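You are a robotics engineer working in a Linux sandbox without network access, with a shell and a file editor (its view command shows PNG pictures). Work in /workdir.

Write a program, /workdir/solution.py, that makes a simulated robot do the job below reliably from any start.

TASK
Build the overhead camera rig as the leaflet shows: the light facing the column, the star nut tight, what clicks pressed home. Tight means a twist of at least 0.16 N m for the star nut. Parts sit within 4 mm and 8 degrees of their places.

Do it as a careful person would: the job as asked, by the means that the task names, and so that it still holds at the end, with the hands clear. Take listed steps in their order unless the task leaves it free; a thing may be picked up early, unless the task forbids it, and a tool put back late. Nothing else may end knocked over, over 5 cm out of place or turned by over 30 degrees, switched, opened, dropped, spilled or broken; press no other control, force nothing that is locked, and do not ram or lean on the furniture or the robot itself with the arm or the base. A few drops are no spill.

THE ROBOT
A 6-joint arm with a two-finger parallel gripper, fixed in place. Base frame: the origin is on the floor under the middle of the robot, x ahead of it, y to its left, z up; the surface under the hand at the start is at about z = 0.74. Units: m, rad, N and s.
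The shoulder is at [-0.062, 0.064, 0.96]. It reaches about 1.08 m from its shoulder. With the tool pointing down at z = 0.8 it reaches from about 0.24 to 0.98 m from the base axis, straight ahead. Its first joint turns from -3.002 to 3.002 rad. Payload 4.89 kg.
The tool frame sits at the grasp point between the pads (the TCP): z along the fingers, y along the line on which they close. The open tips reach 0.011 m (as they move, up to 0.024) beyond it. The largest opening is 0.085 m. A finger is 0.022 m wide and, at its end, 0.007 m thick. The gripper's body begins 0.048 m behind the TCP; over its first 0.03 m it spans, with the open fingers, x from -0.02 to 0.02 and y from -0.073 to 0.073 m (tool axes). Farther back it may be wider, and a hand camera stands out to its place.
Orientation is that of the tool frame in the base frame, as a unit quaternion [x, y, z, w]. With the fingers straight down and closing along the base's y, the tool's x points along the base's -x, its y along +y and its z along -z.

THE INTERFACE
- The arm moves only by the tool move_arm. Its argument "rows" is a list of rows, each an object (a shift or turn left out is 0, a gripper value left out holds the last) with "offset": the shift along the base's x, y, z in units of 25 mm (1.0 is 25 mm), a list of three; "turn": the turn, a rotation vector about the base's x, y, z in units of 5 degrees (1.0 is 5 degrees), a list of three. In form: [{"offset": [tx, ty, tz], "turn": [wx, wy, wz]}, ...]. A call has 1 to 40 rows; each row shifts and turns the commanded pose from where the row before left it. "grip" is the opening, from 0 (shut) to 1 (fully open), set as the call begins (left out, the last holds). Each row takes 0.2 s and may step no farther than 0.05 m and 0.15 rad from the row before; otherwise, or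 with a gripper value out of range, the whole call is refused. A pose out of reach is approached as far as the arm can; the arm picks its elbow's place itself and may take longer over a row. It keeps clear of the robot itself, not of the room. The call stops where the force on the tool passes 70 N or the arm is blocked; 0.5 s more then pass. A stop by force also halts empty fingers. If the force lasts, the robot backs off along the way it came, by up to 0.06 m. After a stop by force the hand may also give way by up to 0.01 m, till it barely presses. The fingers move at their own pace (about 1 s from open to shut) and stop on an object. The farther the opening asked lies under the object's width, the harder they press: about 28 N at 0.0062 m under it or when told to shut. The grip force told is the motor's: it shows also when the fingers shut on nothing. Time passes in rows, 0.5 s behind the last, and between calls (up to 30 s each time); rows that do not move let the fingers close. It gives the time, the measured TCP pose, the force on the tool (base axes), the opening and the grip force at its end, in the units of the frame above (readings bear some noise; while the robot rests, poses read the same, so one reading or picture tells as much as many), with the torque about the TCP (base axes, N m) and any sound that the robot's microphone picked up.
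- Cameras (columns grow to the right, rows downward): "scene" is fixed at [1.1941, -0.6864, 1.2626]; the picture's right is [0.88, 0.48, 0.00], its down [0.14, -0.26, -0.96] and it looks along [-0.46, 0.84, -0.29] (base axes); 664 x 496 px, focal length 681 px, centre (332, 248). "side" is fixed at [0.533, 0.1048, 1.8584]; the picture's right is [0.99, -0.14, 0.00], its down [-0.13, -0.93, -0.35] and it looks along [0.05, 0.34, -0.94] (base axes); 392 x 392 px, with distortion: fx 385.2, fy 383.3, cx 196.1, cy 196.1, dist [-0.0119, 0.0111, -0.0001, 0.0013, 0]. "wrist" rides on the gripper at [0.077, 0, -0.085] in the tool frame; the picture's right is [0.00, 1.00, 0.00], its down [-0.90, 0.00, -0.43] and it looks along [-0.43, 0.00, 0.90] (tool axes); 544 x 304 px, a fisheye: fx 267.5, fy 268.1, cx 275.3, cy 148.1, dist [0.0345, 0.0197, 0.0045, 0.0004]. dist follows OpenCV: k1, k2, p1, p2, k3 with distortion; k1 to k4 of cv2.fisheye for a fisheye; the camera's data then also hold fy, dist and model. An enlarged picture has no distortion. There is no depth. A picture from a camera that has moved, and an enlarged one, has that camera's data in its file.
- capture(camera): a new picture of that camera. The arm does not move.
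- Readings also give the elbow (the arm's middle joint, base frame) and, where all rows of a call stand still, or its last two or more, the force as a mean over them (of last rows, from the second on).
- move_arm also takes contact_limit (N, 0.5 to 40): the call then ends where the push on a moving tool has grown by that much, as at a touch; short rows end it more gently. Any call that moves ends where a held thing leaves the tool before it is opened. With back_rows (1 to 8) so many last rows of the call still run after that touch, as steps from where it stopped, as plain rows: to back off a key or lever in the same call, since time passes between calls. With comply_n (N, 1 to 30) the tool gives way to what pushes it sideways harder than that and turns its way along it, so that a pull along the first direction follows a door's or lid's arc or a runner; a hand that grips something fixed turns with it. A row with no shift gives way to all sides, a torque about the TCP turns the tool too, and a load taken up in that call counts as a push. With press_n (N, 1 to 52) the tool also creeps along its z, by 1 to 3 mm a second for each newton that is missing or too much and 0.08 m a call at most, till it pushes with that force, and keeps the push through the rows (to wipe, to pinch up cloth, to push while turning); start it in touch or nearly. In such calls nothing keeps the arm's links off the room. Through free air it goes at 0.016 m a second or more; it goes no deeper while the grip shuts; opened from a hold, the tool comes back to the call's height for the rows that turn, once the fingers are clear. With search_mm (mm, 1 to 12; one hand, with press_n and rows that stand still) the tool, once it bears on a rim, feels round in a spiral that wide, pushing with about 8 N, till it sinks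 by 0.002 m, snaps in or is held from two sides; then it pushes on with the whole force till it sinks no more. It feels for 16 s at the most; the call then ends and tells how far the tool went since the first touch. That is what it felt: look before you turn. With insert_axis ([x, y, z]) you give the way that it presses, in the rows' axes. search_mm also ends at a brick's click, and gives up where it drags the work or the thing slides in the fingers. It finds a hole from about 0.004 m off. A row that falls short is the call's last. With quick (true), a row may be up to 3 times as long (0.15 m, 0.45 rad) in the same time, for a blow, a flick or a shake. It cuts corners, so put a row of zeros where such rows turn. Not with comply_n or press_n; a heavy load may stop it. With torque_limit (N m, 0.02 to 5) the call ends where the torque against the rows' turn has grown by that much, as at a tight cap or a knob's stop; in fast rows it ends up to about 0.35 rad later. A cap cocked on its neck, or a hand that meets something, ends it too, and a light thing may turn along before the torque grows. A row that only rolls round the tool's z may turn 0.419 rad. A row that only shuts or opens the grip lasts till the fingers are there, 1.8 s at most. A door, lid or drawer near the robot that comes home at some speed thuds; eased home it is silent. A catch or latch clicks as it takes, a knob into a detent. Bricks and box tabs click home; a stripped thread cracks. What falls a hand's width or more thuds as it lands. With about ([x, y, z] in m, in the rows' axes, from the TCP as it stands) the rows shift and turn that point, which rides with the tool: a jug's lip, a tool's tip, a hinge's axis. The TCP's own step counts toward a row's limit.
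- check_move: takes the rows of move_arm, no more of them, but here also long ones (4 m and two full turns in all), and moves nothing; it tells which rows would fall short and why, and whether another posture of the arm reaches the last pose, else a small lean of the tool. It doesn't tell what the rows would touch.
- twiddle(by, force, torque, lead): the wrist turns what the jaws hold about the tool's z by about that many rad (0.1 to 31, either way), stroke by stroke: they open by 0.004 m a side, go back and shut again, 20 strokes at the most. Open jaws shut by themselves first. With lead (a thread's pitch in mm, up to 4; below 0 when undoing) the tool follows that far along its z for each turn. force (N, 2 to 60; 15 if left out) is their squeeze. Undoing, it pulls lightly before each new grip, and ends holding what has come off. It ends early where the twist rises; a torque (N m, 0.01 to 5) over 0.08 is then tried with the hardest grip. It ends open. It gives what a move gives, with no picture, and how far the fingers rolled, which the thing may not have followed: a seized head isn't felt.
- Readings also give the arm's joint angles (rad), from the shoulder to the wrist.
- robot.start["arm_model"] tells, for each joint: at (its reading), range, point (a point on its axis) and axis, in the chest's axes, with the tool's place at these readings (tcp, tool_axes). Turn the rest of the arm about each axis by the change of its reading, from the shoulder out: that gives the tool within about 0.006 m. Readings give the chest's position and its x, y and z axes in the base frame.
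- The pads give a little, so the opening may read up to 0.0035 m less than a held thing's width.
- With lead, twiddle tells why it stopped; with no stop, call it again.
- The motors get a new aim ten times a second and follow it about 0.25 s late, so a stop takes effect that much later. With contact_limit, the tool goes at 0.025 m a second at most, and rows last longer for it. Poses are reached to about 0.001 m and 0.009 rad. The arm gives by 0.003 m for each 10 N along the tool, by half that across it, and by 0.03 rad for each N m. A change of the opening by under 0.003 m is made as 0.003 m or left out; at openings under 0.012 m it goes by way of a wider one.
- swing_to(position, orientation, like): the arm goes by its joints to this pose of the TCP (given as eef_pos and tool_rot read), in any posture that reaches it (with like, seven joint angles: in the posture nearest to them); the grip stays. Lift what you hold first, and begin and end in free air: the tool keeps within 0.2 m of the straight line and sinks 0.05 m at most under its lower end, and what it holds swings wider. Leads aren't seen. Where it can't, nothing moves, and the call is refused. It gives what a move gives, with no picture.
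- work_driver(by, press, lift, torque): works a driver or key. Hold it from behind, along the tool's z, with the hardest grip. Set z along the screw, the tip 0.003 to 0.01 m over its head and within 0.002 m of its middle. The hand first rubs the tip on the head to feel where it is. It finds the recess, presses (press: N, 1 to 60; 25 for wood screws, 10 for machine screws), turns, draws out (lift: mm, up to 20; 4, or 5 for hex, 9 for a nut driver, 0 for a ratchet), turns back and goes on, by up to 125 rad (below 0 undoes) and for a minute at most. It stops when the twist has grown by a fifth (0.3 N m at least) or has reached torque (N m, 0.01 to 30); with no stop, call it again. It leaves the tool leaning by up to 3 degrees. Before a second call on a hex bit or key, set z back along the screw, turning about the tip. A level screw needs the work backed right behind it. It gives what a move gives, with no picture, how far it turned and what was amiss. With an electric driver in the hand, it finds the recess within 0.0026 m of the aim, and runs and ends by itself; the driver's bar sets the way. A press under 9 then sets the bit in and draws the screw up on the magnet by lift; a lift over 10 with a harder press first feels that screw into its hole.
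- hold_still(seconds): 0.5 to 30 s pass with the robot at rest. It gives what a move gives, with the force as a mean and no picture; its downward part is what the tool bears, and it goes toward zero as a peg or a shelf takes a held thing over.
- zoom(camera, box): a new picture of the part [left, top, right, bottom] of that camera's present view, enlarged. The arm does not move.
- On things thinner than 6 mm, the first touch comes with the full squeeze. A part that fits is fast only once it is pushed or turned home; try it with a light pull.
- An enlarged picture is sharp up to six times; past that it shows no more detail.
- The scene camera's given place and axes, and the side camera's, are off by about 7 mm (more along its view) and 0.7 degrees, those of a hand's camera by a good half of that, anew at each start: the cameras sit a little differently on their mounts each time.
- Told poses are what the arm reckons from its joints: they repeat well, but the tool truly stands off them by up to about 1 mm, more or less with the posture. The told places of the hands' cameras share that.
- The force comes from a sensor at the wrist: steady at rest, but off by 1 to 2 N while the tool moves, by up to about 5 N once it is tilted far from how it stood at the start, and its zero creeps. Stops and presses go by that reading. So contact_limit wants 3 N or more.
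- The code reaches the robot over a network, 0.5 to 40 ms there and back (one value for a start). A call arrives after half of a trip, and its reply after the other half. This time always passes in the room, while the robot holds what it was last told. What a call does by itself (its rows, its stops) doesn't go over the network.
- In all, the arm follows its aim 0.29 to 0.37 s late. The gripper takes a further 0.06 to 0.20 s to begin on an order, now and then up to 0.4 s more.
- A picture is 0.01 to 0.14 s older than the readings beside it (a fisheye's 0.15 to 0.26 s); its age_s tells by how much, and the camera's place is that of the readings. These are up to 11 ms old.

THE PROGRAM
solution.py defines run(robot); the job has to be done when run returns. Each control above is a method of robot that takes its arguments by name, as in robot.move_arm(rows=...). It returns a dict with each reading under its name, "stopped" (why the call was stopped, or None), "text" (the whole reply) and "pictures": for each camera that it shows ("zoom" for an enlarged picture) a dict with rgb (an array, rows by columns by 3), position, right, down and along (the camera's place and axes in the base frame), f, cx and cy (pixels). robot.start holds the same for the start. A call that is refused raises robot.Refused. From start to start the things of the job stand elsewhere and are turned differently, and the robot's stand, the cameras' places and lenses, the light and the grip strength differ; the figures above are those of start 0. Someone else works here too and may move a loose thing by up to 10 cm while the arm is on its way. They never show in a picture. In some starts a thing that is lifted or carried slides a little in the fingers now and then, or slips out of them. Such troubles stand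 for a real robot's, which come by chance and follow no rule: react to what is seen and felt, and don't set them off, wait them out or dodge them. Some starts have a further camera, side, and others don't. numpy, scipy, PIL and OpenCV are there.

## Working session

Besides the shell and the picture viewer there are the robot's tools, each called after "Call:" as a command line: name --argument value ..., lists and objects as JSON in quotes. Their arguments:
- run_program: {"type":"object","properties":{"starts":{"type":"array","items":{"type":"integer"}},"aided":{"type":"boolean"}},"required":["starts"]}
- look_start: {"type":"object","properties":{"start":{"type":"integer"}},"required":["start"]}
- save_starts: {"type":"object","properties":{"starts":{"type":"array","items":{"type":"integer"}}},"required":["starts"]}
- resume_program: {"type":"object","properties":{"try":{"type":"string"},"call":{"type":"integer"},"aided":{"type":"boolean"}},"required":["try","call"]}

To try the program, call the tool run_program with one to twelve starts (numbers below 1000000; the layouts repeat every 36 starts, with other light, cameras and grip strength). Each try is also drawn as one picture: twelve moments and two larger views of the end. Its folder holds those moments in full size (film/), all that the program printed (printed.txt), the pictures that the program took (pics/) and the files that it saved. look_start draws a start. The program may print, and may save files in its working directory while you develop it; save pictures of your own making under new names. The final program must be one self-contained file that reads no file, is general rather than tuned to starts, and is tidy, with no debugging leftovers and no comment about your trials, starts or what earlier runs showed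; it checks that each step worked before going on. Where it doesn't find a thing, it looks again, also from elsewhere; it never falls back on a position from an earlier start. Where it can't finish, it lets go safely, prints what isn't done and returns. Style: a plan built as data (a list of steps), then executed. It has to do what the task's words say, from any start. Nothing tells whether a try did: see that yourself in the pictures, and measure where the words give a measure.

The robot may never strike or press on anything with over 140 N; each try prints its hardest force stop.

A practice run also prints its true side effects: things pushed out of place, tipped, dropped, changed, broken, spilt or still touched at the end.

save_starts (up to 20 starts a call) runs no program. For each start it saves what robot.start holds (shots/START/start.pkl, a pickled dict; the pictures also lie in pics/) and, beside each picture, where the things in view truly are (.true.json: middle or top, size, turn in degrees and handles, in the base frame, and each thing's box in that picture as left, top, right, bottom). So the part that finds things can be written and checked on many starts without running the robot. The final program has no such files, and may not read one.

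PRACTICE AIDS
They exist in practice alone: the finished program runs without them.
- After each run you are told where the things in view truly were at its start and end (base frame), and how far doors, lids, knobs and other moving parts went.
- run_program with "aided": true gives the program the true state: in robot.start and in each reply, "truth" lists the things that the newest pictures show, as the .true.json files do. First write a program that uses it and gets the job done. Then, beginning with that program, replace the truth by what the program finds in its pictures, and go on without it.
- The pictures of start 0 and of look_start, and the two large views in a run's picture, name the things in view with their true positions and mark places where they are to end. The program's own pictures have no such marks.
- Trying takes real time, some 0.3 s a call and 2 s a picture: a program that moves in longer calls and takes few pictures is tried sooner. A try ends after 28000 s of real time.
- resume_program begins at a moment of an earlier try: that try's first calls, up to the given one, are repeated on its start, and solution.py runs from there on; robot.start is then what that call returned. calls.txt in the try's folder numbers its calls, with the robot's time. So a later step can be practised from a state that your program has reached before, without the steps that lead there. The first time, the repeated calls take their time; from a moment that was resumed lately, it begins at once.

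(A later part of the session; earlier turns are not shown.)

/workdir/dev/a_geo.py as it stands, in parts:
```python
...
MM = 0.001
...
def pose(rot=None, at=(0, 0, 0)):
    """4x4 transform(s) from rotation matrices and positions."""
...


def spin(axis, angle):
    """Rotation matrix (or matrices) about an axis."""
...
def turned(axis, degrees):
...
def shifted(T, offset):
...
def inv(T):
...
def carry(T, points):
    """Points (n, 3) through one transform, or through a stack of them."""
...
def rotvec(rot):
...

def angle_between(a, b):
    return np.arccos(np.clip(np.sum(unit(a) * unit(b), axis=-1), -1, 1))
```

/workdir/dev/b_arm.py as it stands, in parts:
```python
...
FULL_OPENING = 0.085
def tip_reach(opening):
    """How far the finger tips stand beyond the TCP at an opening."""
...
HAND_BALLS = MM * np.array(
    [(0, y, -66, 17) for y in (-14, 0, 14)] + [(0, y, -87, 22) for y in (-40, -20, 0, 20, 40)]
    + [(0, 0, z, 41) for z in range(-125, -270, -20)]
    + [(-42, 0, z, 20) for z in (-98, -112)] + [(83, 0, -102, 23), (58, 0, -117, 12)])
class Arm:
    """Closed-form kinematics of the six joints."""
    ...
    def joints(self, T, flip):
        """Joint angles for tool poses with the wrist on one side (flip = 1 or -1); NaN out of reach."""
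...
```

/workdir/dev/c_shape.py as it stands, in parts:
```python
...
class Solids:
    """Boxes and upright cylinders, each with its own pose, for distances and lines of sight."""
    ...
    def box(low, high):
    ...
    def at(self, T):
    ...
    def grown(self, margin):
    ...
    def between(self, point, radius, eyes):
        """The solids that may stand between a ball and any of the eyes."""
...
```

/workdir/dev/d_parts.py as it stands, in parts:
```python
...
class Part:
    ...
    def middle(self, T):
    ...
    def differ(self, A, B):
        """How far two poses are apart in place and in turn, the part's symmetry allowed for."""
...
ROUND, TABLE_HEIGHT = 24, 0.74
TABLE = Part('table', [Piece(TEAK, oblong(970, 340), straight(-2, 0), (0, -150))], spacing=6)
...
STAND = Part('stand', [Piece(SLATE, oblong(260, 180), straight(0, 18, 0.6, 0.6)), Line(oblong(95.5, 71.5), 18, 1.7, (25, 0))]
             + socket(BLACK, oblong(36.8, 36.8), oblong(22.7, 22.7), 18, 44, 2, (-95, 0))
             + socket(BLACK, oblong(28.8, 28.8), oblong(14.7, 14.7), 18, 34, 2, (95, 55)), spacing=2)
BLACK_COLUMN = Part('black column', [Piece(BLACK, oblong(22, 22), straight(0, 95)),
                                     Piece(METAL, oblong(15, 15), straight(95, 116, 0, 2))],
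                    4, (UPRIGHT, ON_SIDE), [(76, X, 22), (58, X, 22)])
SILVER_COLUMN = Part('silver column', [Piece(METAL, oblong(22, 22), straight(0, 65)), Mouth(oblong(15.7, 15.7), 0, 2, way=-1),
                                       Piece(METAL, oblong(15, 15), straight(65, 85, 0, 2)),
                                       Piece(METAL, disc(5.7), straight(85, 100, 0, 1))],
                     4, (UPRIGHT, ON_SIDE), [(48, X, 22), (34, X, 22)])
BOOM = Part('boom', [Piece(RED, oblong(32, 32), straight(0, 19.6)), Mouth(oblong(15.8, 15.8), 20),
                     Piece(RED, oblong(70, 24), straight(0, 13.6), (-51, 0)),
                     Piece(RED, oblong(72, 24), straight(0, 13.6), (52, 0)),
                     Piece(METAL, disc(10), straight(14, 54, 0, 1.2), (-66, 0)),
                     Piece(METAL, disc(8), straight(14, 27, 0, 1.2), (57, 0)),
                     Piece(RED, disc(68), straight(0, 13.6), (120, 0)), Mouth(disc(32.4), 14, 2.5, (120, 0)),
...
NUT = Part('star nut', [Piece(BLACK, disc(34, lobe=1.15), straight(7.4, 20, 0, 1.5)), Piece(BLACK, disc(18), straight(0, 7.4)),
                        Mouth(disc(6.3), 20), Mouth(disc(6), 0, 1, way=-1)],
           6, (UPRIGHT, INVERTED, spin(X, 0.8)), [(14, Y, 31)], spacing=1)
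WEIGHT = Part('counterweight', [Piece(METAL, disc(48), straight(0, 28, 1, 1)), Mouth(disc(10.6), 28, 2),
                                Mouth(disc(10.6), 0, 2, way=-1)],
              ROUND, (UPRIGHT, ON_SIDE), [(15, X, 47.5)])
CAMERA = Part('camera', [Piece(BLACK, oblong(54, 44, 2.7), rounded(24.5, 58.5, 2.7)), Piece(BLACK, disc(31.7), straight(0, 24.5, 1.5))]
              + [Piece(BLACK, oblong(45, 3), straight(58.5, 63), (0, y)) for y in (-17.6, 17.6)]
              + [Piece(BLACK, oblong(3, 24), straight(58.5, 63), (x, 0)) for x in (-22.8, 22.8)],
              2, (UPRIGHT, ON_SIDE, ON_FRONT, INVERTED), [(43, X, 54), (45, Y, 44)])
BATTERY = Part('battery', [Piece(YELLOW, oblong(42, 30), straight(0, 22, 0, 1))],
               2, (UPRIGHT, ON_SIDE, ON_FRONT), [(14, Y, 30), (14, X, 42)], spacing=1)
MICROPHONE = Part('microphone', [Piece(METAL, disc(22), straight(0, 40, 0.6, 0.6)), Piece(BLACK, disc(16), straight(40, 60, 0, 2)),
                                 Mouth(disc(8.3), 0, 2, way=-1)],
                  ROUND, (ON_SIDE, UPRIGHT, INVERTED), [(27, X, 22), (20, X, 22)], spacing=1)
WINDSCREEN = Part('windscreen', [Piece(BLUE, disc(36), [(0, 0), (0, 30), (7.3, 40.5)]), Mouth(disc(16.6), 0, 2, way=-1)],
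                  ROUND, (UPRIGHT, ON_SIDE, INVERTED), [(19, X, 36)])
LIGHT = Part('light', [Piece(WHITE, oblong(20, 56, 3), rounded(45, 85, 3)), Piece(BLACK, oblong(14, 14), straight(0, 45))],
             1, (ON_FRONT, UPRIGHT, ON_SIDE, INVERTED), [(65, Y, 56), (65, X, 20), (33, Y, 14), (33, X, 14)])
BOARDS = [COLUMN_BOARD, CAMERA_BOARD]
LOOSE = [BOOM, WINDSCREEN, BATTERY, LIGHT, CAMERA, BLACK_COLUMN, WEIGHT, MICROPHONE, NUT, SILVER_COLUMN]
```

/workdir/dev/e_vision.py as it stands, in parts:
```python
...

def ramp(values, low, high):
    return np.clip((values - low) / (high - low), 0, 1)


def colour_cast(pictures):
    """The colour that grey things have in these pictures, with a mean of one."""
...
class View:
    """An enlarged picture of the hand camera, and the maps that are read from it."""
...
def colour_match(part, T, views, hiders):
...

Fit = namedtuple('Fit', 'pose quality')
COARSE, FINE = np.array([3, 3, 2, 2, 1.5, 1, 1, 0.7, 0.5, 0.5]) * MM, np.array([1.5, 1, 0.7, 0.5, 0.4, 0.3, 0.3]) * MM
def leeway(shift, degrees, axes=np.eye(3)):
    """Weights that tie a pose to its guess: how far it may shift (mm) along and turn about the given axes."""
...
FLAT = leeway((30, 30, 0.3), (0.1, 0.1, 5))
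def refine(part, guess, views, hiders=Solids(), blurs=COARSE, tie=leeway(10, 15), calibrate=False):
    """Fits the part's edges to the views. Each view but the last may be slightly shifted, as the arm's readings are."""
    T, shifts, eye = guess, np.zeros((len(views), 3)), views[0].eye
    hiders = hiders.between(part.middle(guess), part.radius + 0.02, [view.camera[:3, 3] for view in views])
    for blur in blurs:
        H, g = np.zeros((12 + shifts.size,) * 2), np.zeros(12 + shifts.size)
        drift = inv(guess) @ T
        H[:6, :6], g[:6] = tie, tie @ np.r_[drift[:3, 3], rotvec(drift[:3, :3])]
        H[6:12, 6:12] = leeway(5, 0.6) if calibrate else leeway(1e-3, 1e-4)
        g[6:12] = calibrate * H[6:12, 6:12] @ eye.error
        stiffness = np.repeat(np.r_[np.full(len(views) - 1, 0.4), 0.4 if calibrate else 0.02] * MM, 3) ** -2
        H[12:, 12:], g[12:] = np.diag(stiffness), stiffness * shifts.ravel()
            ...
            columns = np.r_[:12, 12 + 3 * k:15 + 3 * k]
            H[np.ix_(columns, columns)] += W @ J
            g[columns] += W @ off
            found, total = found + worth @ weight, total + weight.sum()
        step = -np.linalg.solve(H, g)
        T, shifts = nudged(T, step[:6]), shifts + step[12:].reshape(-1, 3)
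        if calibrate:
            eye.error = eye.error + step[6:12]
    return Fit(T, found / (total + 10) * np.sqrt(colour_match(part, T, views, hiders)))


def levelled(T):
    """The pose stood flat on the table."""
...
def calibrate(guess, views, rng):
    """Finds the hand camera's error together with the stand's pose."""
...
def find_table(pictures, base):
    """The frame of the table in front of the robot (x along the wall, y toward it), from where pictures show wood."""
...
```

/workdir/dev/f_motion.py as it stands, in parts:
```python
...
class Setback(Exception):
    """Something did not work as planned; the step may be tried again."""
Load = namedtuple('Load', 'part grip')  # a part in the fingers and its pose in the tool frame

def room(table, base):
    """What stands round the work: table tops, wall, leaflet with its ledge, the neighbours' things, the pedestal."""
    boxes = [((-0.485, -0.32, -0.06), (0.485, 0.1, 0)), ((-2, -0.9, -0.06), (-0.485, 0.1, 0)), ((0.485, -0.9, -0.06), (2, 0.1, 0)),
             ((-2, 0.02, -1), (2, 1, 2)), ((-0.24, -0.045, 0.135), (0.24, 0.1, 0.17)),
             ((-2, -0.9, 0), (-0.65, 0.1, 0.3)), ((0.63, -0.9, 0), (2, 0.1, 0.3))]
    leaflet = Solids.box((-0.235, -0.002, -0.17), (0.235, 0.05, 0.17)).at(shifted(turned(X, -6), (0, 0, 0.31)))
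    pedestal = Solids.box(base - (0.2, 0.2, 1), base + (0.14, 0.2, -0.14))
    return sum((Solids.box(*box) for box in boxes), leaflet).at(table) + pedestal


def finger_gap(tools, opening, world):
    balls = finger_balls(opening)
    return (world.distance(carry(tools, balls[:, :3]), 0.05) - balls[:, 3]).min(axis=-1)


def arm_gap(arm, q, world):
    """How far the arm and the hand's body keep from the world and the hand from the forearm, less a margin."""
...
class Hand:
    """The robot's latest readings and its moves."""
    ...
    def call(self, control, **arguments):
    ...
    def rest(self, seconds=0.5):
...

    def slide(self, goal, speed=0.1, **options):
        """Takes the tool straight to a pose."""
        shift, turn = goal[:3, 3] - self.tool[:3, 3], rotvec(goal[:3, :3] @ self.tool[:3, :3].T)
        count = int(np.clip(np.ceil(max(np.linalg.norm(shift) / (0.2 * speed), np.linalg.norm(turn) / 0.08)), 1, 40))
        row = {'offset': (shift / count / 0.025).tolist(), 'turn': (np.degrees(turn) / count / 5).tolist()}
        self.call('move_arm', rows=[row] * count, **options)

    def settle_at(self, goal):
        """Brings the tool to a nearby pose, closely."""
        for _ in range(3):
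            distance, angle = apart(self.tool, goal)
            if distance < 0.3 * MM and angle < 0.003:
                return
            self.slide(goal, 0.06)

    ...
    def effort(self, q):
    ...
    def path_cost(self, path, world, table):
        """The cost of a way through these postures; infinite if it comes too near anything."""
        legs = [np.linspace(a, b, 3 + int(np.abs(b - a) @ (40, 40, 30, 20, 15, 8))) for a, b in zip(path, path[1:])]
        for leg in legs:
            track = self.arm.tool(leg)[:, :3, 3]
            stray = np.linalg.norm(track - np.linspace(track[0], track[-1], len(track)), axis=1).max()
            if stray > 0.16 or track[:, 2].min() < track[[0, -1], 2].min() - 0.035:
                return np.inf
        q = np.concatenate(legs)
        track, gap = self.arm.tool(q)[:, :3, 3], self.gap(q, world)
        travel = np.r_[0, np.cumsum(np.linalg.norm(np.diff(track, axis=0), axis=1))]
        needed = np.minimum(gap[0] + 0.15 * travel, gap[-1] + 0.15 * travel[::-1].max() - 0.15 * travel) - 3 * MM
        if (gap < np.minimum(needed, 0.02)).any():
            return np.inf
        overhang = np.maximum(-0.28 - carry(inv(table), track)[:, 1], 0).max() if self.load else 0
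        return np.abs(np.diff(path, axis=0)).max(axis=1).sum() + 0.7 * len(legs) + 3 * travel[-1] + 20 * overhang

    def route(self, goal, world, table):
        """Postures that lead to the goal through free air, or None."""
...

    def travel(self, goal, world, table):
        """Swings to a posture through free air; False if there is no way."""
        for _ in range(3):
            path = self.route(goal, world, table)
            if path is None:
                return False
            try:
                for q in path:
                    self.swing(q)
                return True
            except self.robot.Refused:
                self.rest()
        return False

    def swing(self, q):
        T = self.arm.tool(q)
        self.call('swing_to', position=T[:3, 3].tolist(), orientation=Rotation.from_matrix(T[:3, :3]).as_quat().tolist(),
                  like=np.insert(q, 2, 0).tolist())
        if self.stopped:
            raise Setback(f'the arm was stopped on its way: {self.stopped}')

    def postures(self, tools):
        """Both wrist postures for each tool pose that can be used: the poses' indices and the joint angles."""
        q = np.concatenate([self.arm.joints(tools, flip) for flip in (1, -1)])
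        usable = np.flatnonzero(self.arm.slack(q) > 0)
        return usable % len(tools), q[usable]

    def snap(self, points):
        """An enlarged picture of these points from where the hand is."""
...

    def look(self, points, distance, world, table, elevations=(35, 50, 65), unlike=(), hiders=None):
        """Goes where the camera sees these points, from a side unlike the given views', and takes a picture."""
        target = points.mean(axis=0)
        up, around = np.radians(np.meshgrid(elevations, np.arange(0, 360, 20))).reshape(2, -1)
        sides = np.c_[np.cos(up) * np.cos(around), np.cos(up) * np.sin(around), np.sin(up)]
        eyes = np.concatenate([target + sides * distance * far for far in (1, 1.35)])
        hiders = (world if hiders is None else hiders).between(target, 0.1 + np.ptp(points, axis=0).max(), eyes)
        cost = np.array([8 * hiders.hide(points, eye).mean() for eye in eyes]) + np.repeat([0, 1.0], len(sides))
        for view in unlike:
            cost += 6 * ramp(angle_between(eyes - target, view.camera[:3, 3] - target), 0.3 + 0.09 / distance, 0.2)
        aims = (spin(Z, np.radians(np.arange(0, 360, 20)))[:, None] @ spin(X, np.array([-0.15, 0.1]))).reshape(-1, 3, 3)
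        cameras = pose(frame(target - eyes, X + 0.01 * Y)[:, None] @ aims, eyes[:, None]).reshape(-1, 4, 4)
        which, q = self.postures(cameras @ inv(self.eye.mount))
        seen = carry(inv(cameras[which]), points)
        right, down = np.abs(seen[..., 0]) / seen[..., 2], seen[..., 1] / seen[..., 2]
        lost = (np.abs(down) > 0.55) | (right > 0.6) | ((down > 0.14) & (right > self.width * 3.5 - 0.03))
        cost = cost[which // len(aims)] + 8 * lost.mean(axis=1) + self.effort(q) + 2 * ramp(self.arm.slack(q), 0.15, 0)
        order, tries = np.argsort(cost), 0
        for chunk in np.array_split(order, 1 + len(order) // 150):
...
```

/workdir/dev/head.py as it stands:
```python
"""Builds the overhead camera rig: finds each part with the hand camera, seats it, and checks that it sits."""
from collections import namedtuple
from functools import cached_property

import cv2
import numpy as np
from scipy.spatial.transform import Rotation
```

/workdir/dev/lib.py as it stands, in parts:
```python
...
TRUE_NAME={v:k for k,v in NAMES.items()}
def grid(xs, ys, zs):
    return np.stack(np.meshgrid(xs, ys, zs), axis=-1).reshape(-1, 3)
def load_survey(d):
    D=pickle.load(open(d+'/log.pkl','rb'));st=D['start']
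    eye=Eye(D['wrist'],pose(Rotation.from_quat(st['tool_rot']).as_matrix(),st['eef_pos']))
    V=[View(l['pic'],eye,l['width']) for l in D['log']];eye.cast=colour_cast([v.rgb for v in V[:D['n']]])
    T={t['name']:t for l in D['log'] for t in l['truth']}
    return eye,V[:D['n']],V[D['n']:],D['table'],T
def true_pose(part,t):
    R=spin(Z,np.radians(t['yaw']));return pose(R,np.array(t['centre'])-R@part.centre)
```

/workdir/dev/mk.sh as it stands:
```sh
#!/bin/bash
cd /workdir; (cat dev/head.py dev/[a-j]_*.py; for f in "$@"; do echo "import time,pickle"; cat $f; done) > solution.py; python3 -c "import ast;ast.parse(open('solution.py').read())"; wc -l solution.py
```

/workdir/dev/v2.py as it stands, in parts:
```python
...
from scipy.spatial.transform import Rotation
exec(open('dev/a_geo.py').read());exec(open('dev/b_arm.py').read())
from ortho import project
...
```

```bash
cd /workdir && python3 - <<'E'
s=open('dev/e_vision.py').read()
s=s.replace("Fit = namedtuple('Fit', 'pose quality')","Fit = namedtuple('Fit', 'pose quality shown', defaults=[0])  # shown: how many edge points were in view")
s=s.replace("np.sqrt(colour_match(part, T, views, hiders)))","np.sqrt(colour_match(part, T, views, hiders)), total)")
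open('dev/e_vision.py','w').write(s)
s=open('dev/a_geo.py').read()
s=s.replace("def angle_between(","""def grid(xs, ys, zs):
    return np.stack(np.meshgrid(xs, ys, zs), axis=-1).reshape(-1, 3)


def ramp(values, low, high):
    return np.clip((values - low) / (high - low), 0, 1)


def angle_between(""")
open('dev/a_geo.py','w').write(s)
s=open('dev/e_vision.py').read()
s=s.replace("""def ramp(values, low, high):
    return np.clip((values - low) / (high - low), 0, 1)


""","")
open('dev/e_vision.py','w').write(s)
s=open('dev/f_motion.py').read()
old=s[s.index("def room("):s.index("def finger_gap")]
s=s.replace(old,"")
old=s[s.index("    def travel("):s.index("    def postures(")]
new='''    def travel(self, goal, world, table):
        """Goes to a posture through free air; False if there is no way."""
        path = self.route(goal, world, table)
        return path is not None and all(self.swing(q) for q in path)

    def swing(self, q):
        T = self.arm.tool(q)
        try:
            self.call('swing_to', position=T[:3, 3].tolist(), like=np.insert(q, 2, 0).tolist(),
                      orientation=Rotation.from_matrix(T[:3, :3]).as_quat().tolist())
        except self.robot.Refused:
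            steps = np.linspace(self.q, q, 40)
            if self.arm.slack(steps).min() < 0:
                return False
            self.follow(self.arm.tool(steps[1:]))
        if self.stopped:
            raise Setback(f'the arm was stopped on its way: {self.stopped}')
        return np.abs(self.q - q).max() < 0.15

'''
s=s.replace(old,new)
old=s[s.index("    def slide("):s.index("    def settle_at(")]
new='''    def follow(self, tools, **options):
        """Takes the tool through these poses, one row each."""
        before = np.concatenate([self.tool[None], tools[:-1]])
        shifts, turns = (tools - before)[:, :3, 3], rotvec(tools[:, :3, :3] @ before[:, :3, :3].transpose(0, 2, 1))
        self.call('move_arm', rows=[{'offset': (shift / 0.025).tolist(), 'turn': (np.degrees(turn) / 5).tolist()}
                                    for shift, turn in zip(shifts, turns)], **options)

    def slide(self, goal, speed=0.1, **options):
        """Takes the tool straight to a pose."""
        shift, turn = goal[:3, 3] - self.tool[:3, 3], rotvec(goal[:3, :3] @ self.tool[:3, :3].T)
        count = int(np.clip(np.ceil(max(np.linalg.norm(shift) / (0.2 * speed), np.linalg.norm(turn) / 0.08)), 1, 40))
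        shares = np.arange(1, count + 1) / count
        self.follow(pose(spin(turn, shares) @ self.tool[:3, :3], self.tool[:3, 3] + shares[:, None] * shift), **options)

'''
s=s.replace(old,new)
s=s.replace("gap[-1] + 0.15 * travel[::-1].max() - 0.15 * travel)","gap[-1] + 0.15 * (travel[-1] - travel))")
s=s.replace("""    def look(self, points, distance, world, table, elevations=(35, 50, 65), unlike=(), hiders=None):""","""    def look(self, points, distance, world, table, hiders, elevations=(35, 50, 65), unlike=()):""").replace("hiders = (world if hiders is None else hiders).between(","hiders = hiders.between(")
open('dev/f_motion.py','w').write(s)
E
cat > dev/g_bench.py <<'E'
# ---------------------------------------------------------------- what is where

class Bench:
    """The table's frame and the latest pose of every part."""

    def __init__(self, table, base):
        self.table, self.base, self.poses, self.rig = table, base, {}, [STAND]

    def room(self, margin=0):
        """Table tops; then wall, leaflet with its ledge, the neighbours' things and the pedestal, with a margin."""
        tops = (Solids.box((-2, -0.32, -0.06), (2, 0.1, 0)) + Solids.box((-2, -0.9, -0.06), (-0.485, 0, 0))
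                + Solids.box((0.485, -0.9, -0.06), (2, 0, 0)))
        around = (Solids.box((-2, 0.02, -1), (2, 1, 2)) + Solids.box((-0.24, -0.045, 0.135), (0.24, 0.1, 0.17))
                  + Solids.box((-0.235, -0.002, -0.17), (0.235, 0.05, 0.17)).at(shifted(turned(X, -6), (0, 0, 0.31)))
                  + Solids.box((-2, -0.9, 0), (-0.65, 0.1, 0.3)) + Solids.box((0.63, -0.9, 0), (2, 0.1, 0.3)))
        return (tops + around.grown(margin)).at(self.table) + Solids.box(self.base - (0.2, 0.2, 1), self.base + (0.14, 0.2, -0.14))

    def things(self, without=(), margin=0):
        """The parts as solids; the loose ones with a margin."""
        return sum((part.solids.at(T).grown(margin * (part in LOOSE and part not in self.rig))
                    for part, T in self.poses.items() if part not in without), Solids())

    def obstacles(self, *without):
        return self.room(4 * MM) + self.things(without, 1.5 * MM)

    def hiders(self, *without):
        return self.room() + sum((part.core.at(T) for part, T in self.poses.items() if part not in without), Solids())

    def feet(self, step=0.007, near=None, within=np.inf):
        """Points on whatever bears the parts: table, boards, stand."""
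        points = carry(self.table, grid(np.arange(-0.62, 0.62, step), np.arange(-0.36, 0.02, step), [0]))
        if near is not None:
            points = points[np.linalg.norm((points - near)[:, :2], axis=1) < within]
        bearers = self.things(without=LOOSE)
        for height in (8 * MM, 18 * MM):
            points[bearers.distance(points * (1, 1, 0) + (0, 0, TABLE_HEIGHT + height - MM)) < 0, 2] = TABLE_HEIGHT + height
        return points

    def likelihood(self, part, fit):
        """A fit's quality, lessened if the part would hover, sink into something or share room with another."""
        hull = carry(fit.pose, part.hull)
        gap = self.hiders(part).distance(hull).min()
        shared = (self.things(without=[part, *BOARDS]).distance(hull) < 2 * MM).mean()
        usual = any(abs(fit.pose[2, :3] @ rest[2]) > 0.9 for rest in part.rests[:1])
        return fit.quality * (1 - 0.4 * ramp(abs(gap), 3 * MM, 8 * MM)) * ramp(shared, 0.6, 0.25) * (1 if usual else 0.85)

    def identify(self, parts, views, feet, rng, wrong=()):
        """Finds these parts in the views, the surest first, but not at poses known to be wrong."""
        for part in parts:
            self.poses.pop(part, None)
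        fits = [(part, fit) for part in parts for fit in search(part, views, feet, rng, self.hiders())
                if not any(part is other and part.differ(fit.pose, T)[0] < 0.012 for other, T in wrong)]
        while fits:
            scores = [self.likelihood(part, fit) for part, fit in fits]
            if max(scores) < 0.25:
                break
            found, fit = fits[np.argmax(scores)]
            self.poses[found] = fit.pose
            fits = [(part, fit) for part, fit in fits if part is not found]

    def move_rig(self, part, T):
        """Notes a new pose of one part of the rig; the others go with it."""
        change = T @ inv(self.poses[part])
        for member in self.rig:
            self.poses[member] = change @ self.poses[member]


# ---------------------------------------------------------------- grasps

SIDE_GAP, LIFT = 6 * MM, 0.03
Grasp = namedtuple('Grasp', 'cost hold width back q')  # hold: the tool's pose in the part's frame; back: length of the approach


def run_up(part, holds, width):
    """How far the tool has to draw back from each hold for its fingers to be clear of the part."""
    points = carry(inv(holds), part.hull)
    nearest = np.where(np.abs(points[..., 0]) < 0.03, points[..., 2], 1).min(axis=-1)
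    return np.clip(tip_reach(width) - nearest + 0.016, 0.035, 0.09)


@cache
def holds_of(part):
    """The ways to hold a part, its symmetry left out: for each width the tool poses in its frame and their costs."""
    groups = []
    for rank, (height, axis, width) in enumerate(part.holds):
        width = width * MM
        lean, sign, depth = grid(np.radians(np.arange(0, 181, 15) if part.turns > 1 else np.arange(-180, 180, 15)),
                                 [1, -1], np.array([2, 6, 10, 14, 19]) * MM).T
        z, y = -spin(axis, lean)[..., 2], sign[:, None] * axis
        holds = pose(np.stack([np.cross(y, z), y, z], axis=-1), height * MM * Z + z * (depth - tip_reach(width))[:, None])
        body = (part.solids.distance(carry(holds, HAND_BALLS[:, :3])) - HAND_BALLS[:, 3]).min(axis=1)
        free = (body > 5 * MM) & (finger_gap(holds, width + 2 * SIDE_GAP, part.solids) > 2.5 * MM)
        groups.append((width, holds[free], (0.3 * rank + ((depth - 14 * MM) / (9 * MM)) ** 2)[free]))
    return groups


def access(hand, tools, width, back, rise, world):
    """For each tool pose at which to take or leave something: the cost of its best posture, and that posture."""
    costs, best = np.full(len(tools), np.inf), np.zeros((len(tools), 6))
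    which, q = hand.postures(tools)
    opening = min(width + 2 * SIDE_GAP, FULL_OPENING)
    backward = -tools[:, :3, 2] * np.reshape(back, (-1, 1))
    upright = tools[which, 2, 2] < 0.1
    which, q = which[upright], q[upright]
    gap, slack = np.ones(len(q)), np.ones(len(q))
    for offset, fingers in ((0 * backward, opening), (0 * backward, width), (backward, opening), (0.4 * backward, opening),
                            (0 * backward + rise * Z, width)):
        if not len(q):
            return costs, best
        there = shifted(tools[which], offset[which])
        posture = hand.arm.joints(there, np.sign(q[:, 4]))
        slack = np.where(np.abs(posture - q).max(axis=1) < 0.8, np.minimum(slack, hand.arm.slack(posture)), -1)
        body = arm_gap(hand.arm, np.where(slack[:, None] > 0, posture, q), world)
        gap = np.minimum(gap, np.minimum(finger_gap(there, fingers, world), body / 2))
        keep = (gap > 0.8 * MM) & (slack > 0)
        which, q, gap, slack = which[keep], q[keep], gap[keep], slack[keep]
    lean = angle_between(tools[which, :3, 2], -Z)
    cost = 3 * ramp(gap, 5 * MM, 0) ** 2 + 2 * ramp(slack, 0.25, 0) + 0.8 * lean ** 2 + 0.15 * hand.effort(q) + 0.5 * (q[:, 4] < 0)
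    order = np.argsort(-cost)
    costs[which[order]], best[which[order]] = cost[order], q[order]
    return costs, best


def reach(hand, part, T, rise, world):
    """For each of the part's holds, the best way to use it on the part at pose T."""
    grasps = []
    for width, holds, hold_costs in holds_of(part):
        back = run_up(part, holds, width)
        variants = (part.symmetries[None] @ holds[:, None]).reshape(-1, 4, 4)
        costs, q = access(hand, T @ variants, width, np.repeat(back, part.turns), rise, world)
        best = costs.reshape(-1, part.turns).argmin(axis=1) + np.arange(len(holds)) * part.turns
        grasps += [Grasp(costs[k] + extra / 2, variants[k], width, distance, q[k]) for k, extra, distance in zip(best, hold_costs, back)]
    return grasps


def costs_of(grasps):
    return np.array([grasp.cost for grasp in grasps])

E
cat > dev/h_job.py <<'E'
# ---------------------------------------------------------------- the job

Step = namedtuple('Step', 'part onto at depth force twist', defaults=[0])
PLAN = [  # where each part's origin ends on the part that takes it (mm), how deep it goes in (mm), the push (N), the twist (N m)
    Step(BLACK_COLUMN, STAND, (-95, 0, 18), 26, 30),
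    Step(SILVER_COLUMN, BLACK_COLUMN, (0, 0, 95), 21, 30),
    Step(BOOM, SILVER_COLUMN, (0, 0, 65), 35, 30),
    Step(NUT, SILVER_COLUMN, (0, 0, 85), 15, 4, twist=0.25),
    Step(WEIGHT, BOOM, (-66, 0, 14), 40, 20),
    Step(CAMERA, BOOM, (120, 0, -10.5), 24.5, 25),
    Step(BATTERY, CAMERA, (0, 0, 58.5), 5, 25),
    Step(MICROPHONE, BOOM, (57, 0, 14), 13, 25),
    Step(WINDSCREEN, MICROPHONE, (0, 0, 40), 20, 15),
    Step(LIGHT, STAND, (95, 55, 18), 16, 25),
]
HOVER, GOOD_FIT = 0.014, 0.45


class Builder:
    def __init__(self, robot):
        self.hand = hand = Hand(robot)
        self.rng, self.survey_views, self.wrong = hand.rng, [], []
        pictures = robot.start['pictures']
        self.bench = Bench(find_table([pictures['scene'], pictures['wrist']], hand.arm.base).pose, hand.arm.base)

    # ---- seeing

    def survey(self, world):
        """Overlapping views of the whole table."""
        table, views = self.bench.table, []
        places = np.linspace(-0.48, 0.48, 7) * -np.sign((inv(table) @ self.hand.tool)[0, 3])
        self.hand.grip(FULL_OPENING)
        for x in places:
            patch = carry(table, grid(x + np.linspace(-0.15, 0.15, 4), np.linspace(-0.33, 0.015, 5), [0.01]))
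            view = self.hand.look(patch, 0.37, world, table, self.bench.hiders(*LOOSE), (62, 72, 82), views[-1:])
            views += [view] if view else []
        self.survey_views = views
        return views

    def explore(self):
        """Finds the table, the stand, the hand camera's error and every part."""
        hand, bench = self.hand, self.bench
        unknown = Solids.box((-0.6, -0.35, 0), (0.6, 0, 0.13))
        views = self.survey(bench.room(0.025) + unknown.at(bench.table))
        hand.eye.cast = colour_cast([view.rgb for view in views])
        rough = find_table([view.picture for view in views], hand.arm.base).pose
        bench.table = refine(TABLE, rough, views, blurs=np.r_[10, 8, 6, 4, 3, 2] * MM, tie=FLAT).pose
        stand = search(STAND, views, bench.feet(0.008, bench.table[:3, 3], 0.5), self.rng, count=3)[0].pose
        points = carry(stand, grid(np.linspace(-0.11, 0.11, 4), np.linspace(-0.06, 0.06, 3), [0.03]))
        close = []
        for count in range(8):
            view = hand.look(points, 0.24, bench.room(0.01) + unknown.at(bench.table), bench.table, bench.room(), (45, 60, 80), close)
            close += [view] if view else []
            if count >= 4:
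                stand, quality, _ = calibrate(stand, close, self.rng)
                if quality > 0.62:
                    break
        bench.table = levelled(refine(TABLE, bench.table, views, blurs=np.r_[6, 4, 3, 2] * MM, tie=FLAT).pose)
        bench.poses[STAND] = stand
        for board in BOARDS:
            fits = search(board, views, bench.feet(0.012), self.rng, bench.hiders(), count=4)
            if fits:
                bench.poses[board] = refine(board, levelled(fits[0].pose), views, bench.hiders(), tie=FLAT).pose
        bench.identify(LOOSE, views, bench.feet(), self.rng)

    def inspect(self, part, count=2, points=None):
        """Close views of a part from different sides."""
        bench, views = self.bench, []
        points = carry(bench.poses[part], part.hull[::3] if points is None else points)
        distance = max(0.17, 1.1 * np.ptp(points, axis=0).max())
        for _ in range(count):
            view = self.hand.look(points, distance, bench.obstacles(), bench.table, bench.hiders(part), unlike=views)
            views += [view] if view else []
        if not views:
            raise Setback(f'there is no way to see the {part.name}')
        return views

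    def locate(self, part):
        """Measures a loose part closely; where it is not as noted, searches farther and farther."""
        bench = self.bench
        self.hand.grip(FULL_OPENING)
        for attempt in range(6):
            if part in bench.poses:
                views = self.inspect(part)
                fit = self.best_fit(part, views)
                if fit.quality > GOOD_FIT:
                    bench.poses[part] = fit.pose
                    return views
                self.wrong.append((part, bench.poses.pop(part)))
            missing = [other for other in LOOSE if other not in bench.rig]
            bench.identify(missing, self.survey(bench.obstacles()), bench.feet(), self.rng, self.wrong)
        raise Setback(f'the {part.name} is not to be found')

    def best_fit(self, part, views):
        """The part's pose near where it was noted, in whichever way it rests."""
        bench = self.bench
        guess, hiders = bench.poses[part], bench.hiders(part)
        fits = [refine(part, guess, views, hiders)]
        fits += search(part, views, bench.feet(0.005, part.middle(guess), 0.04), self.rng, hiders, count=4)
        fit = max(fits, key=lambda fit: bench.likelihood(part, fit))
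        return refine(part, fit.pose, views, hiders, FINE)

    def measure_rig(self, step):
        """Measures the place that takes the step's part."""
        bench, base = self.bench, step.onto
        mouth = np.array(step.at) * MM + step.depth * MM * Z
        near = base.hull[np.linalg.norm(base.hull - mouth, axis=1) < 0.06]
        views = self.inspect(base, points=near)
        fit = refine(base, bench.poses[base], views, bench.hiders(base), np.r_[COARSE, FINE[-3:]], leeway(3, 1))
        if fit.quality < GOOD_FIT - 0.1:
            raise Setback(f'the {base.name} is not where it was')
        bench.poses[base] = fit.pose

    def check_load(self, points=()):
        """Measures how the part sits in the fingers; returns the view."""
        hand, (part, grip) = self.hand, self.hand.load
        hand.rest()
        self.require_load()
        guess = hand.tool @ grip
        near = carry(guess, part.hull[np.linalg.norm(carry(grip, part.hull), axis=1) < 0.09])
        view = hand.snap(np.concatenate([near, np.reshape(points, (-1, 3))]))
        tie = leeway((3, 0.5, 3), (0.7, 6, 0.7), grip[:3, :3].T)
        fit = refine(part, guess, [view], self.bench.hiders(), np.r_[COARSE[2:], FINE[-3:]], tie)
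        hand.load = Load(part, inv(hand.tool) @ fit.pose)
        return view

    # ---- handling

    def require_load(self):
        if self.hand.width < self.held_width - 5 * MM:
            raise Setback(f'the {self.hand.load.part.name} has left the fingers')

    def seat_of(self, step):
        return self.bench.poses[step.onto] @ pose(None, np.array(step.at) * MM)

    def go(self, tool, q, world):
        """Travels to a tool pose near the given posture."""
        goal = self.hand.arm.joints(tool, np.sign(q[4]))
        if self.hand.arm.slack(goal) < -0.03 or not self.hand.travel(goal, world, self.bench.table):
            raise Setback('there is no free way')

    def choose_grasp(self, step):
        hand, bench, part = self.hand, self.bench, step.part
        world = bench.obstacles(part)
        picks = reach(hand, part, bench.poses[part], LIFT, world)
        costs = costs_of(picks) + costs_of(reach(hand, part, self.seat_of(step), step.depth * MM + HOVER, world))
        if step.twist:
            costs[[grasp.hold[2, 2] > -0.99 for grasp in picks]] = np.inf
        if costs.min() == np.inf:
            raise Setback(f'there is no way to take the {part.name}')
        return picks[costs.argmin()]

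    def pick(self, part, grasp, views):
        hand, bench = self.hand, self.bench
        hand.grip(grasp.width + 2 * SIDE_GAP)
        tool = bench.poses[part] @ grasp.hold
        self.go(shifted(tool, -grasp.back * tool[:3, 2]), grasp.q, bench.obstacles())
        hand.rest()
        view = hand.snap(carry(bench.poses[part], part.hull))
        fit = refine(part, bench.poses[part], views + [view], bench.hiders(part), FINE)
        if refine(part, fit.pose, [view], bench.hiders(part), FINE[-1:]).quality < 0.3:
            raise Setback(f'the {part.name} has moved')
        bench.poses[part], tool = fit.pose, fit.pose @ grasp.hold
        hand.slide(shifted(tool, -(grasp.back - 0.008) * tool[:3, 2]), 0.05)
        hand.slide(tool, 0.05, contact_limit=10)
        if hand.stopped:
            self.withdraw(grasp.back)
            raise Setback(f'the fingers met something at the {part.name}')
        hand.grip(0)
        if abs(hand.width - grasp.width) > (0.015 if part is WINDSCREEN else 0.005):
            hand.grip(grasp.width + 2 * SIDE_GAP)
            self.withdraw(grasp.back)
            raise Setback(f'the fingers missed the {part.name}')
        hand.load, self.held_width = Load(part, inv(hand.tool) @ bench.poses.pop(part)), hand.width
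        hand.slide(shifted(hand.tool, LIFT * Z), 0.06)
        self.check_load()

    def withdraw(self, distance):
        self.hand.slide(shifted(self.hand.tool, -distance * self.hand.tool[:3, 2]), 0.08)

    def placement(self, T, rise):
        """The best of the equal ways to hold the load at pose T: the symmetry used, the posture, the way back."""
        part, grip = self.hand.load
        back = run_up(part, inv(grip), self.held_width)
        costs, q = access(self.hand, T @ part.symmetries @ inv(grip), self.held_width, back, rise, self.bench.obstacles())
        if costs.min() == np.inf:
            raise Setback(f'the {part.name} cannot be put in place as it is held')
        return part.symmetries[costs.argmin()], q[costs.argmin()], back

    def insert(self, step):
        hand, bench, depth = self.hand, self.bench, step.depth * MM
        symmetry, q, back = self.placement(self.seat_of(step), depth + HOVER)

        def tool_at(height):
            return self.seat_of(step) @ pose(None, height * Z) @ symmetry @ inv(hand.load.grip)

        def height():
            return (inv(self.seat_of(step)) @ hand.tool @ hand.load.grip)[2, 3]

        self.go(tool_at(depth + HOVER), q, bench.obstacles())
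        view = self.check_load(carry(self.seat_of(step), grid([-0.02, 0.02], [-0.02, 0.02], [depth - 0.02, depth])))
        hiders = bench.hiders(step.onto) + step.part.solids.at(hand.tool @ hand.load.grip)
        fit = refine(step.onto, bench.poses[step.onto], [view], hiders, FINE, leeway(0.7, 0.2))
        if fit.quality > 0.4:
            bench.poses[step.onto] = fit.pose
        hand.settle_at(tool_at(depth + 3 * MM))
        down = -self.seat_of(step)[:3, 2]
        hand.slide(tool_at(-2 * MM), 0.015, contact_limit=6)
        self.require_load()
        if step.twist:
            hand.call('twiddle', by=31, force=15, torque=step.twist, lead=1)
            for _ in range(5):
                if 'twist' in hand.text:
                    break
                hand.call('twiddle', by=31, force=15, torque=step.twist, lead=1)
        else:
            if height() > depth - 3 * MM and depth > 8 * MM:
                hand.call('move_arm', rows=[{}] * 5, press_n=12, search_mm=4, insert_axis=down.tolist())
            hand.call('move_arm', rows=[{}] * 6, press_n=step.force, insert_axis=down.tolist())
        bench.poses[step.part], hand.load = self.seat_of(step) @ symmetry, None
        hand.grip(self.held_width + 2 * SIDE_GAP)
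        self.withdraw(back)

    def verify(self, step):
        bench, part = self.bench, step.part
        self.hand.grip(FULL_OPENING)
        views = self.inspect(part)
        fit = refine(part, bench.poses[part], views, bench.hiders(part), np.r_[COARSE, FINE[-3:]])
        distance, angle = part.differ(fit.pose, self.seat_of(step))
        bench.poses[part] = fit.pose
        bench.rig.append(part)
        return distance, angle

    def do(self, step):
        for attempt in range(3):
            try:
                self.measure_rig(step)
                views = self.locate(step.part)
                self.pick(step.part, self.choose_grasp(step), views)
                self.insert(step)
                return self.verify(step)
            except Setback as setback:
                print(f'{step.part.name}: {setback}')
                if self.hand.load:
                    if self.hand.width > self.held_width - 5 * MM:
                        return None
                    self.hand.load = None


def run(robot):
    builder = Builder(robot)
    builder.explore()
    for step in PLAN:
        if not builder.do(step):
            print('not done:', step.part.name)
            return
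E
sed -i 's/from functools import cached_property/from functools import cache, cached_property/' dev/head.py
cat > dev/log.py <<'E'

_LOG=[];_PICS=[];_FITS=[];_T=[0];_TRUTH={}
def _say(*a): _LOG.append(f'{_T[0]:6.1f} '+' '.join(str(x) for x in a))
np.set_printoptions(precision=2,suppress=True,linewidth=200)
class _Rb:
    def __init__(s,r): s.r=r;s.Refused=r.Refused;s.start=r.start;s.n=0
    def __getattr__(s,k):
        def f(**a):
            try: r=getattr(s.r,k)(**a)
            except s.r.Refused as e: _say('   REFUSED',k,str(e)[:200]);raise
            s.n+=1;_T[0]=r.get('time_s',_T[0])
            for t in r.get('truth') or []: _TRUTH[t['name']]=t
            extra=[l for l in r.get('text','').split('\n') if l.split(':')[0] not in('time_s','eef_pos','tool_rot','wrist_force','mean force','ft_torque','width','gripper_force','joint angles','elbow','chest position','chest axes')]
            if k not in('zoom','capture') and (extra or r['stopped'] or k not in('swing_to','hold_still')):
                _say(f'   #{s.n}',k,{x:(np.round(v,3).tolist() if x!='rows' else len(v)) for x,v in a.items() if x not in('like','orientation','position','insert_axis')},np.array(r['eef_pos'])*1000,'F',np.array(r['wrist_force']),'M',r['ft_torque'],'w',r['width'],r['gripper_force'],r['stopped'] or '',' | '.join(extra)[:300])
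            return r
        return f
_view_init=View.__init__
def _vi(self,picture,eye,opening):
    _view_init(self,picture,eye,opening);self.id=len(_PICS)
    _PICS.append(dict(pic={**picture,'rgb':cv2.imencode('.png',picture['rgb'])[1]},opening=opening,t=_T[0],truth=dict(_TRUTH)))
View.__init__=_vi
_refine=refine;_quiet=[0]
def refine(part,guess,views,hiders=Solids(),*a,**k):
    f=_refine(part,guess,views,hiders,*a,**k)
    if not _quiet[0]:
        d=f.pose@inv(guess)
        _say('  fit',len(_FITS),part.name,[v.id for v in views],f'q={f.quality:.2f} n={f.shown:.0f} moved',(part.middle(f.pose)-part.middle(guess))/MM,np.degrees(rotvec(d[:3,:3])),'at',part.middle(f.pose)/MM,f'tilt {np.degrees(angle_between(f.pose[:3,2],Z)):.1f}')
        _FITS.append(dict(part=part.name,guess=guess,pose=f.pose,views=[v.id for v in views],q=f.quality,hiders=(hiders.poses,hiders.halves,hiders.rounds),error=views[0].eye.error))
    return f
def _hush(fn):
    def g(*a,**k):
        _quiet[0]+=1
        try: return fn(*a,**k)
        finally: _quiet[0]-=1
    return g
search=_hush(search);calibrate=_hush(calibrate)
def _trace(cls,name):
    fn=getattr(cls,name)
    def g(self,*a,**k):
        x=a[0] if a else None;x=getattr(x,'part',x)
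        _say('>',name,getattr(x,'name',''),f'#{_R[0].n}')
        try: r=fn(self,*a,**k)
        except Setback as e: _say('! Setback in',name,e);raise
        if isinstance(r,Grasp): _say('   grasp cost',round(r.cost,2),'z',r.hold[:3,2],'y',r.hold[:3,1],'at',r.hold[:3,3]/MM,'back',round(r.back,3),'q',r.q)
        elif name=='verify': _say('   verify',r)
        elif name in('explore','identify'):
            b=getattr(self,'bench',self);_say('   poses',{p.name:(p.middle(T)/MM).round().tolist() for p,T in b.poses.items()})
        return r
    setattr(cls,name,g)
for _n in dir(Builder):
    if _n[0]!='_' and callable(getattr(Builder,_n)) and _n not in('seat_of','go','withdraw','require_load','inspect','best_fit'): _trace(Builder,_n)
_trace(Bench,'identify')
_run=run;_R=[];_B=[]
_binit=Builder.__init__
def _bi(self,robot): _B.append(self);_binit(self,robot)
Builder.__init__=_bi
def run(robot):
    import traceback
    _R.append(_Rb(robot))
    try: _run(_R[0])
    except Exception: print(traceback.format_exc()[-900:])
    finally:
        b=_B[0];open('log.txt','w').write('\n'.join(_LOG)+'\n')
        pickle.dump(dict(pics=_PICS,fits=_FITS,mount=b.hand.eye.mount,error=b.hand.eye.error,cast=b.hand.eye.cast,table=b.bench.table,poses={p.name:T for p,T in b.bench.poses.items()},start={k:v for k,v in robot.start.items() if k!='pictures'}),open('log.pkl','wb'))
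        print('cpu',round(time.process_time()))
E
dev/mk.sh dev/log.py; cat > dev/t4.py <<'E'
from lib import *
for d in sys.argv[1:]:
    eye,V,C,table,T=load_survey(d);eye.error,S,table=pickle.load(open(d+'/cal.pkl','rb'));rng=np.random.default_rng(0)
    bench=Bench(levelled(table),np.array([.06,0,.96]));bench.poses[STAND]=S;out=[d[9:]];t=time.time()
    for board in BOARDS:
        fits = search(board, V, bench.feet(0.012), rng, bench.hiders(), count=4)
        bench.poses[board] = refine(board, levelled(fits[0].pose), V, bench.hiders(), tie=FLAT).pose
    bench.identify(LOOSE,V,bench.feet(),rng)
    for part in BOARDS+LOOSE:
        tr=T[TRUE_NAME[part]]
        if part not in bench.poses: out.append(part.name+' MISSING');continue
        P=bench.poses[part];e=np.linalg.norm(part.middle(P)-tr['centre'])/MM;a=abs(np.degrees(angle_between(P[:3,2],Z))-tr['tilt'])
        if e>4 or a>8: out.append(f'{part.name}({e:.0f},{a:.0f})')
    class H(Hand):
        def __init__(s): s.arm=Arm(pickle.load(open('shots/0/start.pkl','rb')));s.q=np.array([.7,.3,1.6,1.8,1.57,0])
    h=H();out.append(f'{time.time()-t:.0f}s');t=time.time();b=Builder.__new__(Builder);b.hand=h;b.bench=bench
    for step in PLAN:
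        try:
            w=bench.obstacles(step.part);p=costs_of(reach(h,step.part,bench.poses[step.part],LIFT,w));q=costs_of(reach(h,step.part,b.seat_of(step),step.depth*MM+HOVER,w))
            out.append(f'{step.part.name[:4]} {(p+q).min():.1f}'+(f'[{p.min():.1f},{q.min():.1f}]' if (p+q).min()>7 else ''))
        except KeyError: pass
        bench.poses[step.part]=b.seat_of(step);bench.rig.append(step.part)
    print(' '.join(out),f'{time.time()-t:.0f}s',flush=True)
E
sed -i '/^def grid/,+1d' dev/lib.py; ls -d runs/009* runs/010* | xargs -P2 -n7 python3 dev/t4.py
```

```text
1465 solution.py
start0 25s blac 0.5 silv 0.8 boom 1.8 star 1.3 coun 1.1 came 0.6 batt 1.8 micr 3.0 wind 0.7 ligh inf[0.9,2.6] 1s
start17 counterweight(2,179) 25s blac 1.4 silv 1.0 boom 1.9 star 1.1 coun inf[1.2,inf] came 3.5 batt 2.2 micr 5.2 wind 1.0 ligh inf[3.7,0.6] 2s
start18 22s blac 0.4 silv 0.7 boom 1.6 star 1.1 coun 1.2 came inf[0.4,0.2] batt 2.0 micr 4.2 wind 0.5 ligh inf[0.5,inf] 2s
start12 23s blac 0.7 silv 1.1 boom 2.3 star inf[inf,0.5] coun 1.7 came 1.0 batt 2.2 micr inf[inf,0.4] wind 1.1 ligh inf[1.4,2.6] 2s
start2 26s blac 0.5 silv 1.6 boom 1.4 star 1.9 coun 2.2 came 0.4 batt 1.7 micr 3.9 wind 2.7 ligh inf[2.3,2.6] 2s
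start1 counterweight(5,1) 27s blac 0.6 silv 0.9 boom inf[inf,0.3] star 0.8 coun 1.2 came inf[inf,0.3] batt 2.0 micr 4.0 wind 0.7 ligh inf[1.4,2.6] 1s
start3 22s blac 0.4 silv 0.8 boom 1.4 star 1.3 coun 1.2 came inf[0.5,0.2] batt 1.7 micr 3.8 wind 4.0 ligh inf[0.7,2.5] 2s
start13 camera(4,10) 24s blac 0.4 silv 0.9 boom 1.5 star 2.1 coun 0.5 came 1.9 batt 2.5 micr 4.5 wind 0.6 ligh inf[4.2,0.3] 2s
start48 25s blac 0.7 silv 1.0 boom 2.2 star 5.9 coun 2.1 came 1.0 batt 2.2 micr 6.1 wind 1.0 ligh inf[1.5,2.6] 2s
start14 23s blac 0.6 silv 0.9 boom 2.6 star 0.6 coun 2.3 came 5.9 batt 2.6 micr 3.9 wind 0.6 ligh inf[0.8,0.4] 2s
start5 counterweight(3,171) 23s blac 0.4 silv 0.5 boom inf[inf,0.1] star 4.0 coun inf[0.8,0.1] came 0.5 batt 1.8 micr 3.9 wind 0.3 ligh inf[2.7,inf] 2s
start15 camera(15,103) 23s blac 0.5 silv 1.6 boom 1.9 star 0.7 coun 0.5 came inf[0.2,0.2] batt 1.7 micr 3.7 wind 1.9 ligh inf[0.8,2.7] 2s
start7 26s blac 1.4 silv 5.0 boom 2.6 star 3.9 coun inf[0.5,inf] came 3.4 batt 3.4 micr 4.5 wind 0.5 ligh 4.9 1s
start16 camera(4,6) 25s blac 0.3 silv 0.9 boom 1.6 star 6.6 coun 1.0 came 0.4 batt 1.7 micr inf[3.3,0.1] wind inf[inf,0.1] ligh inf[inf,2.5] 2s
```

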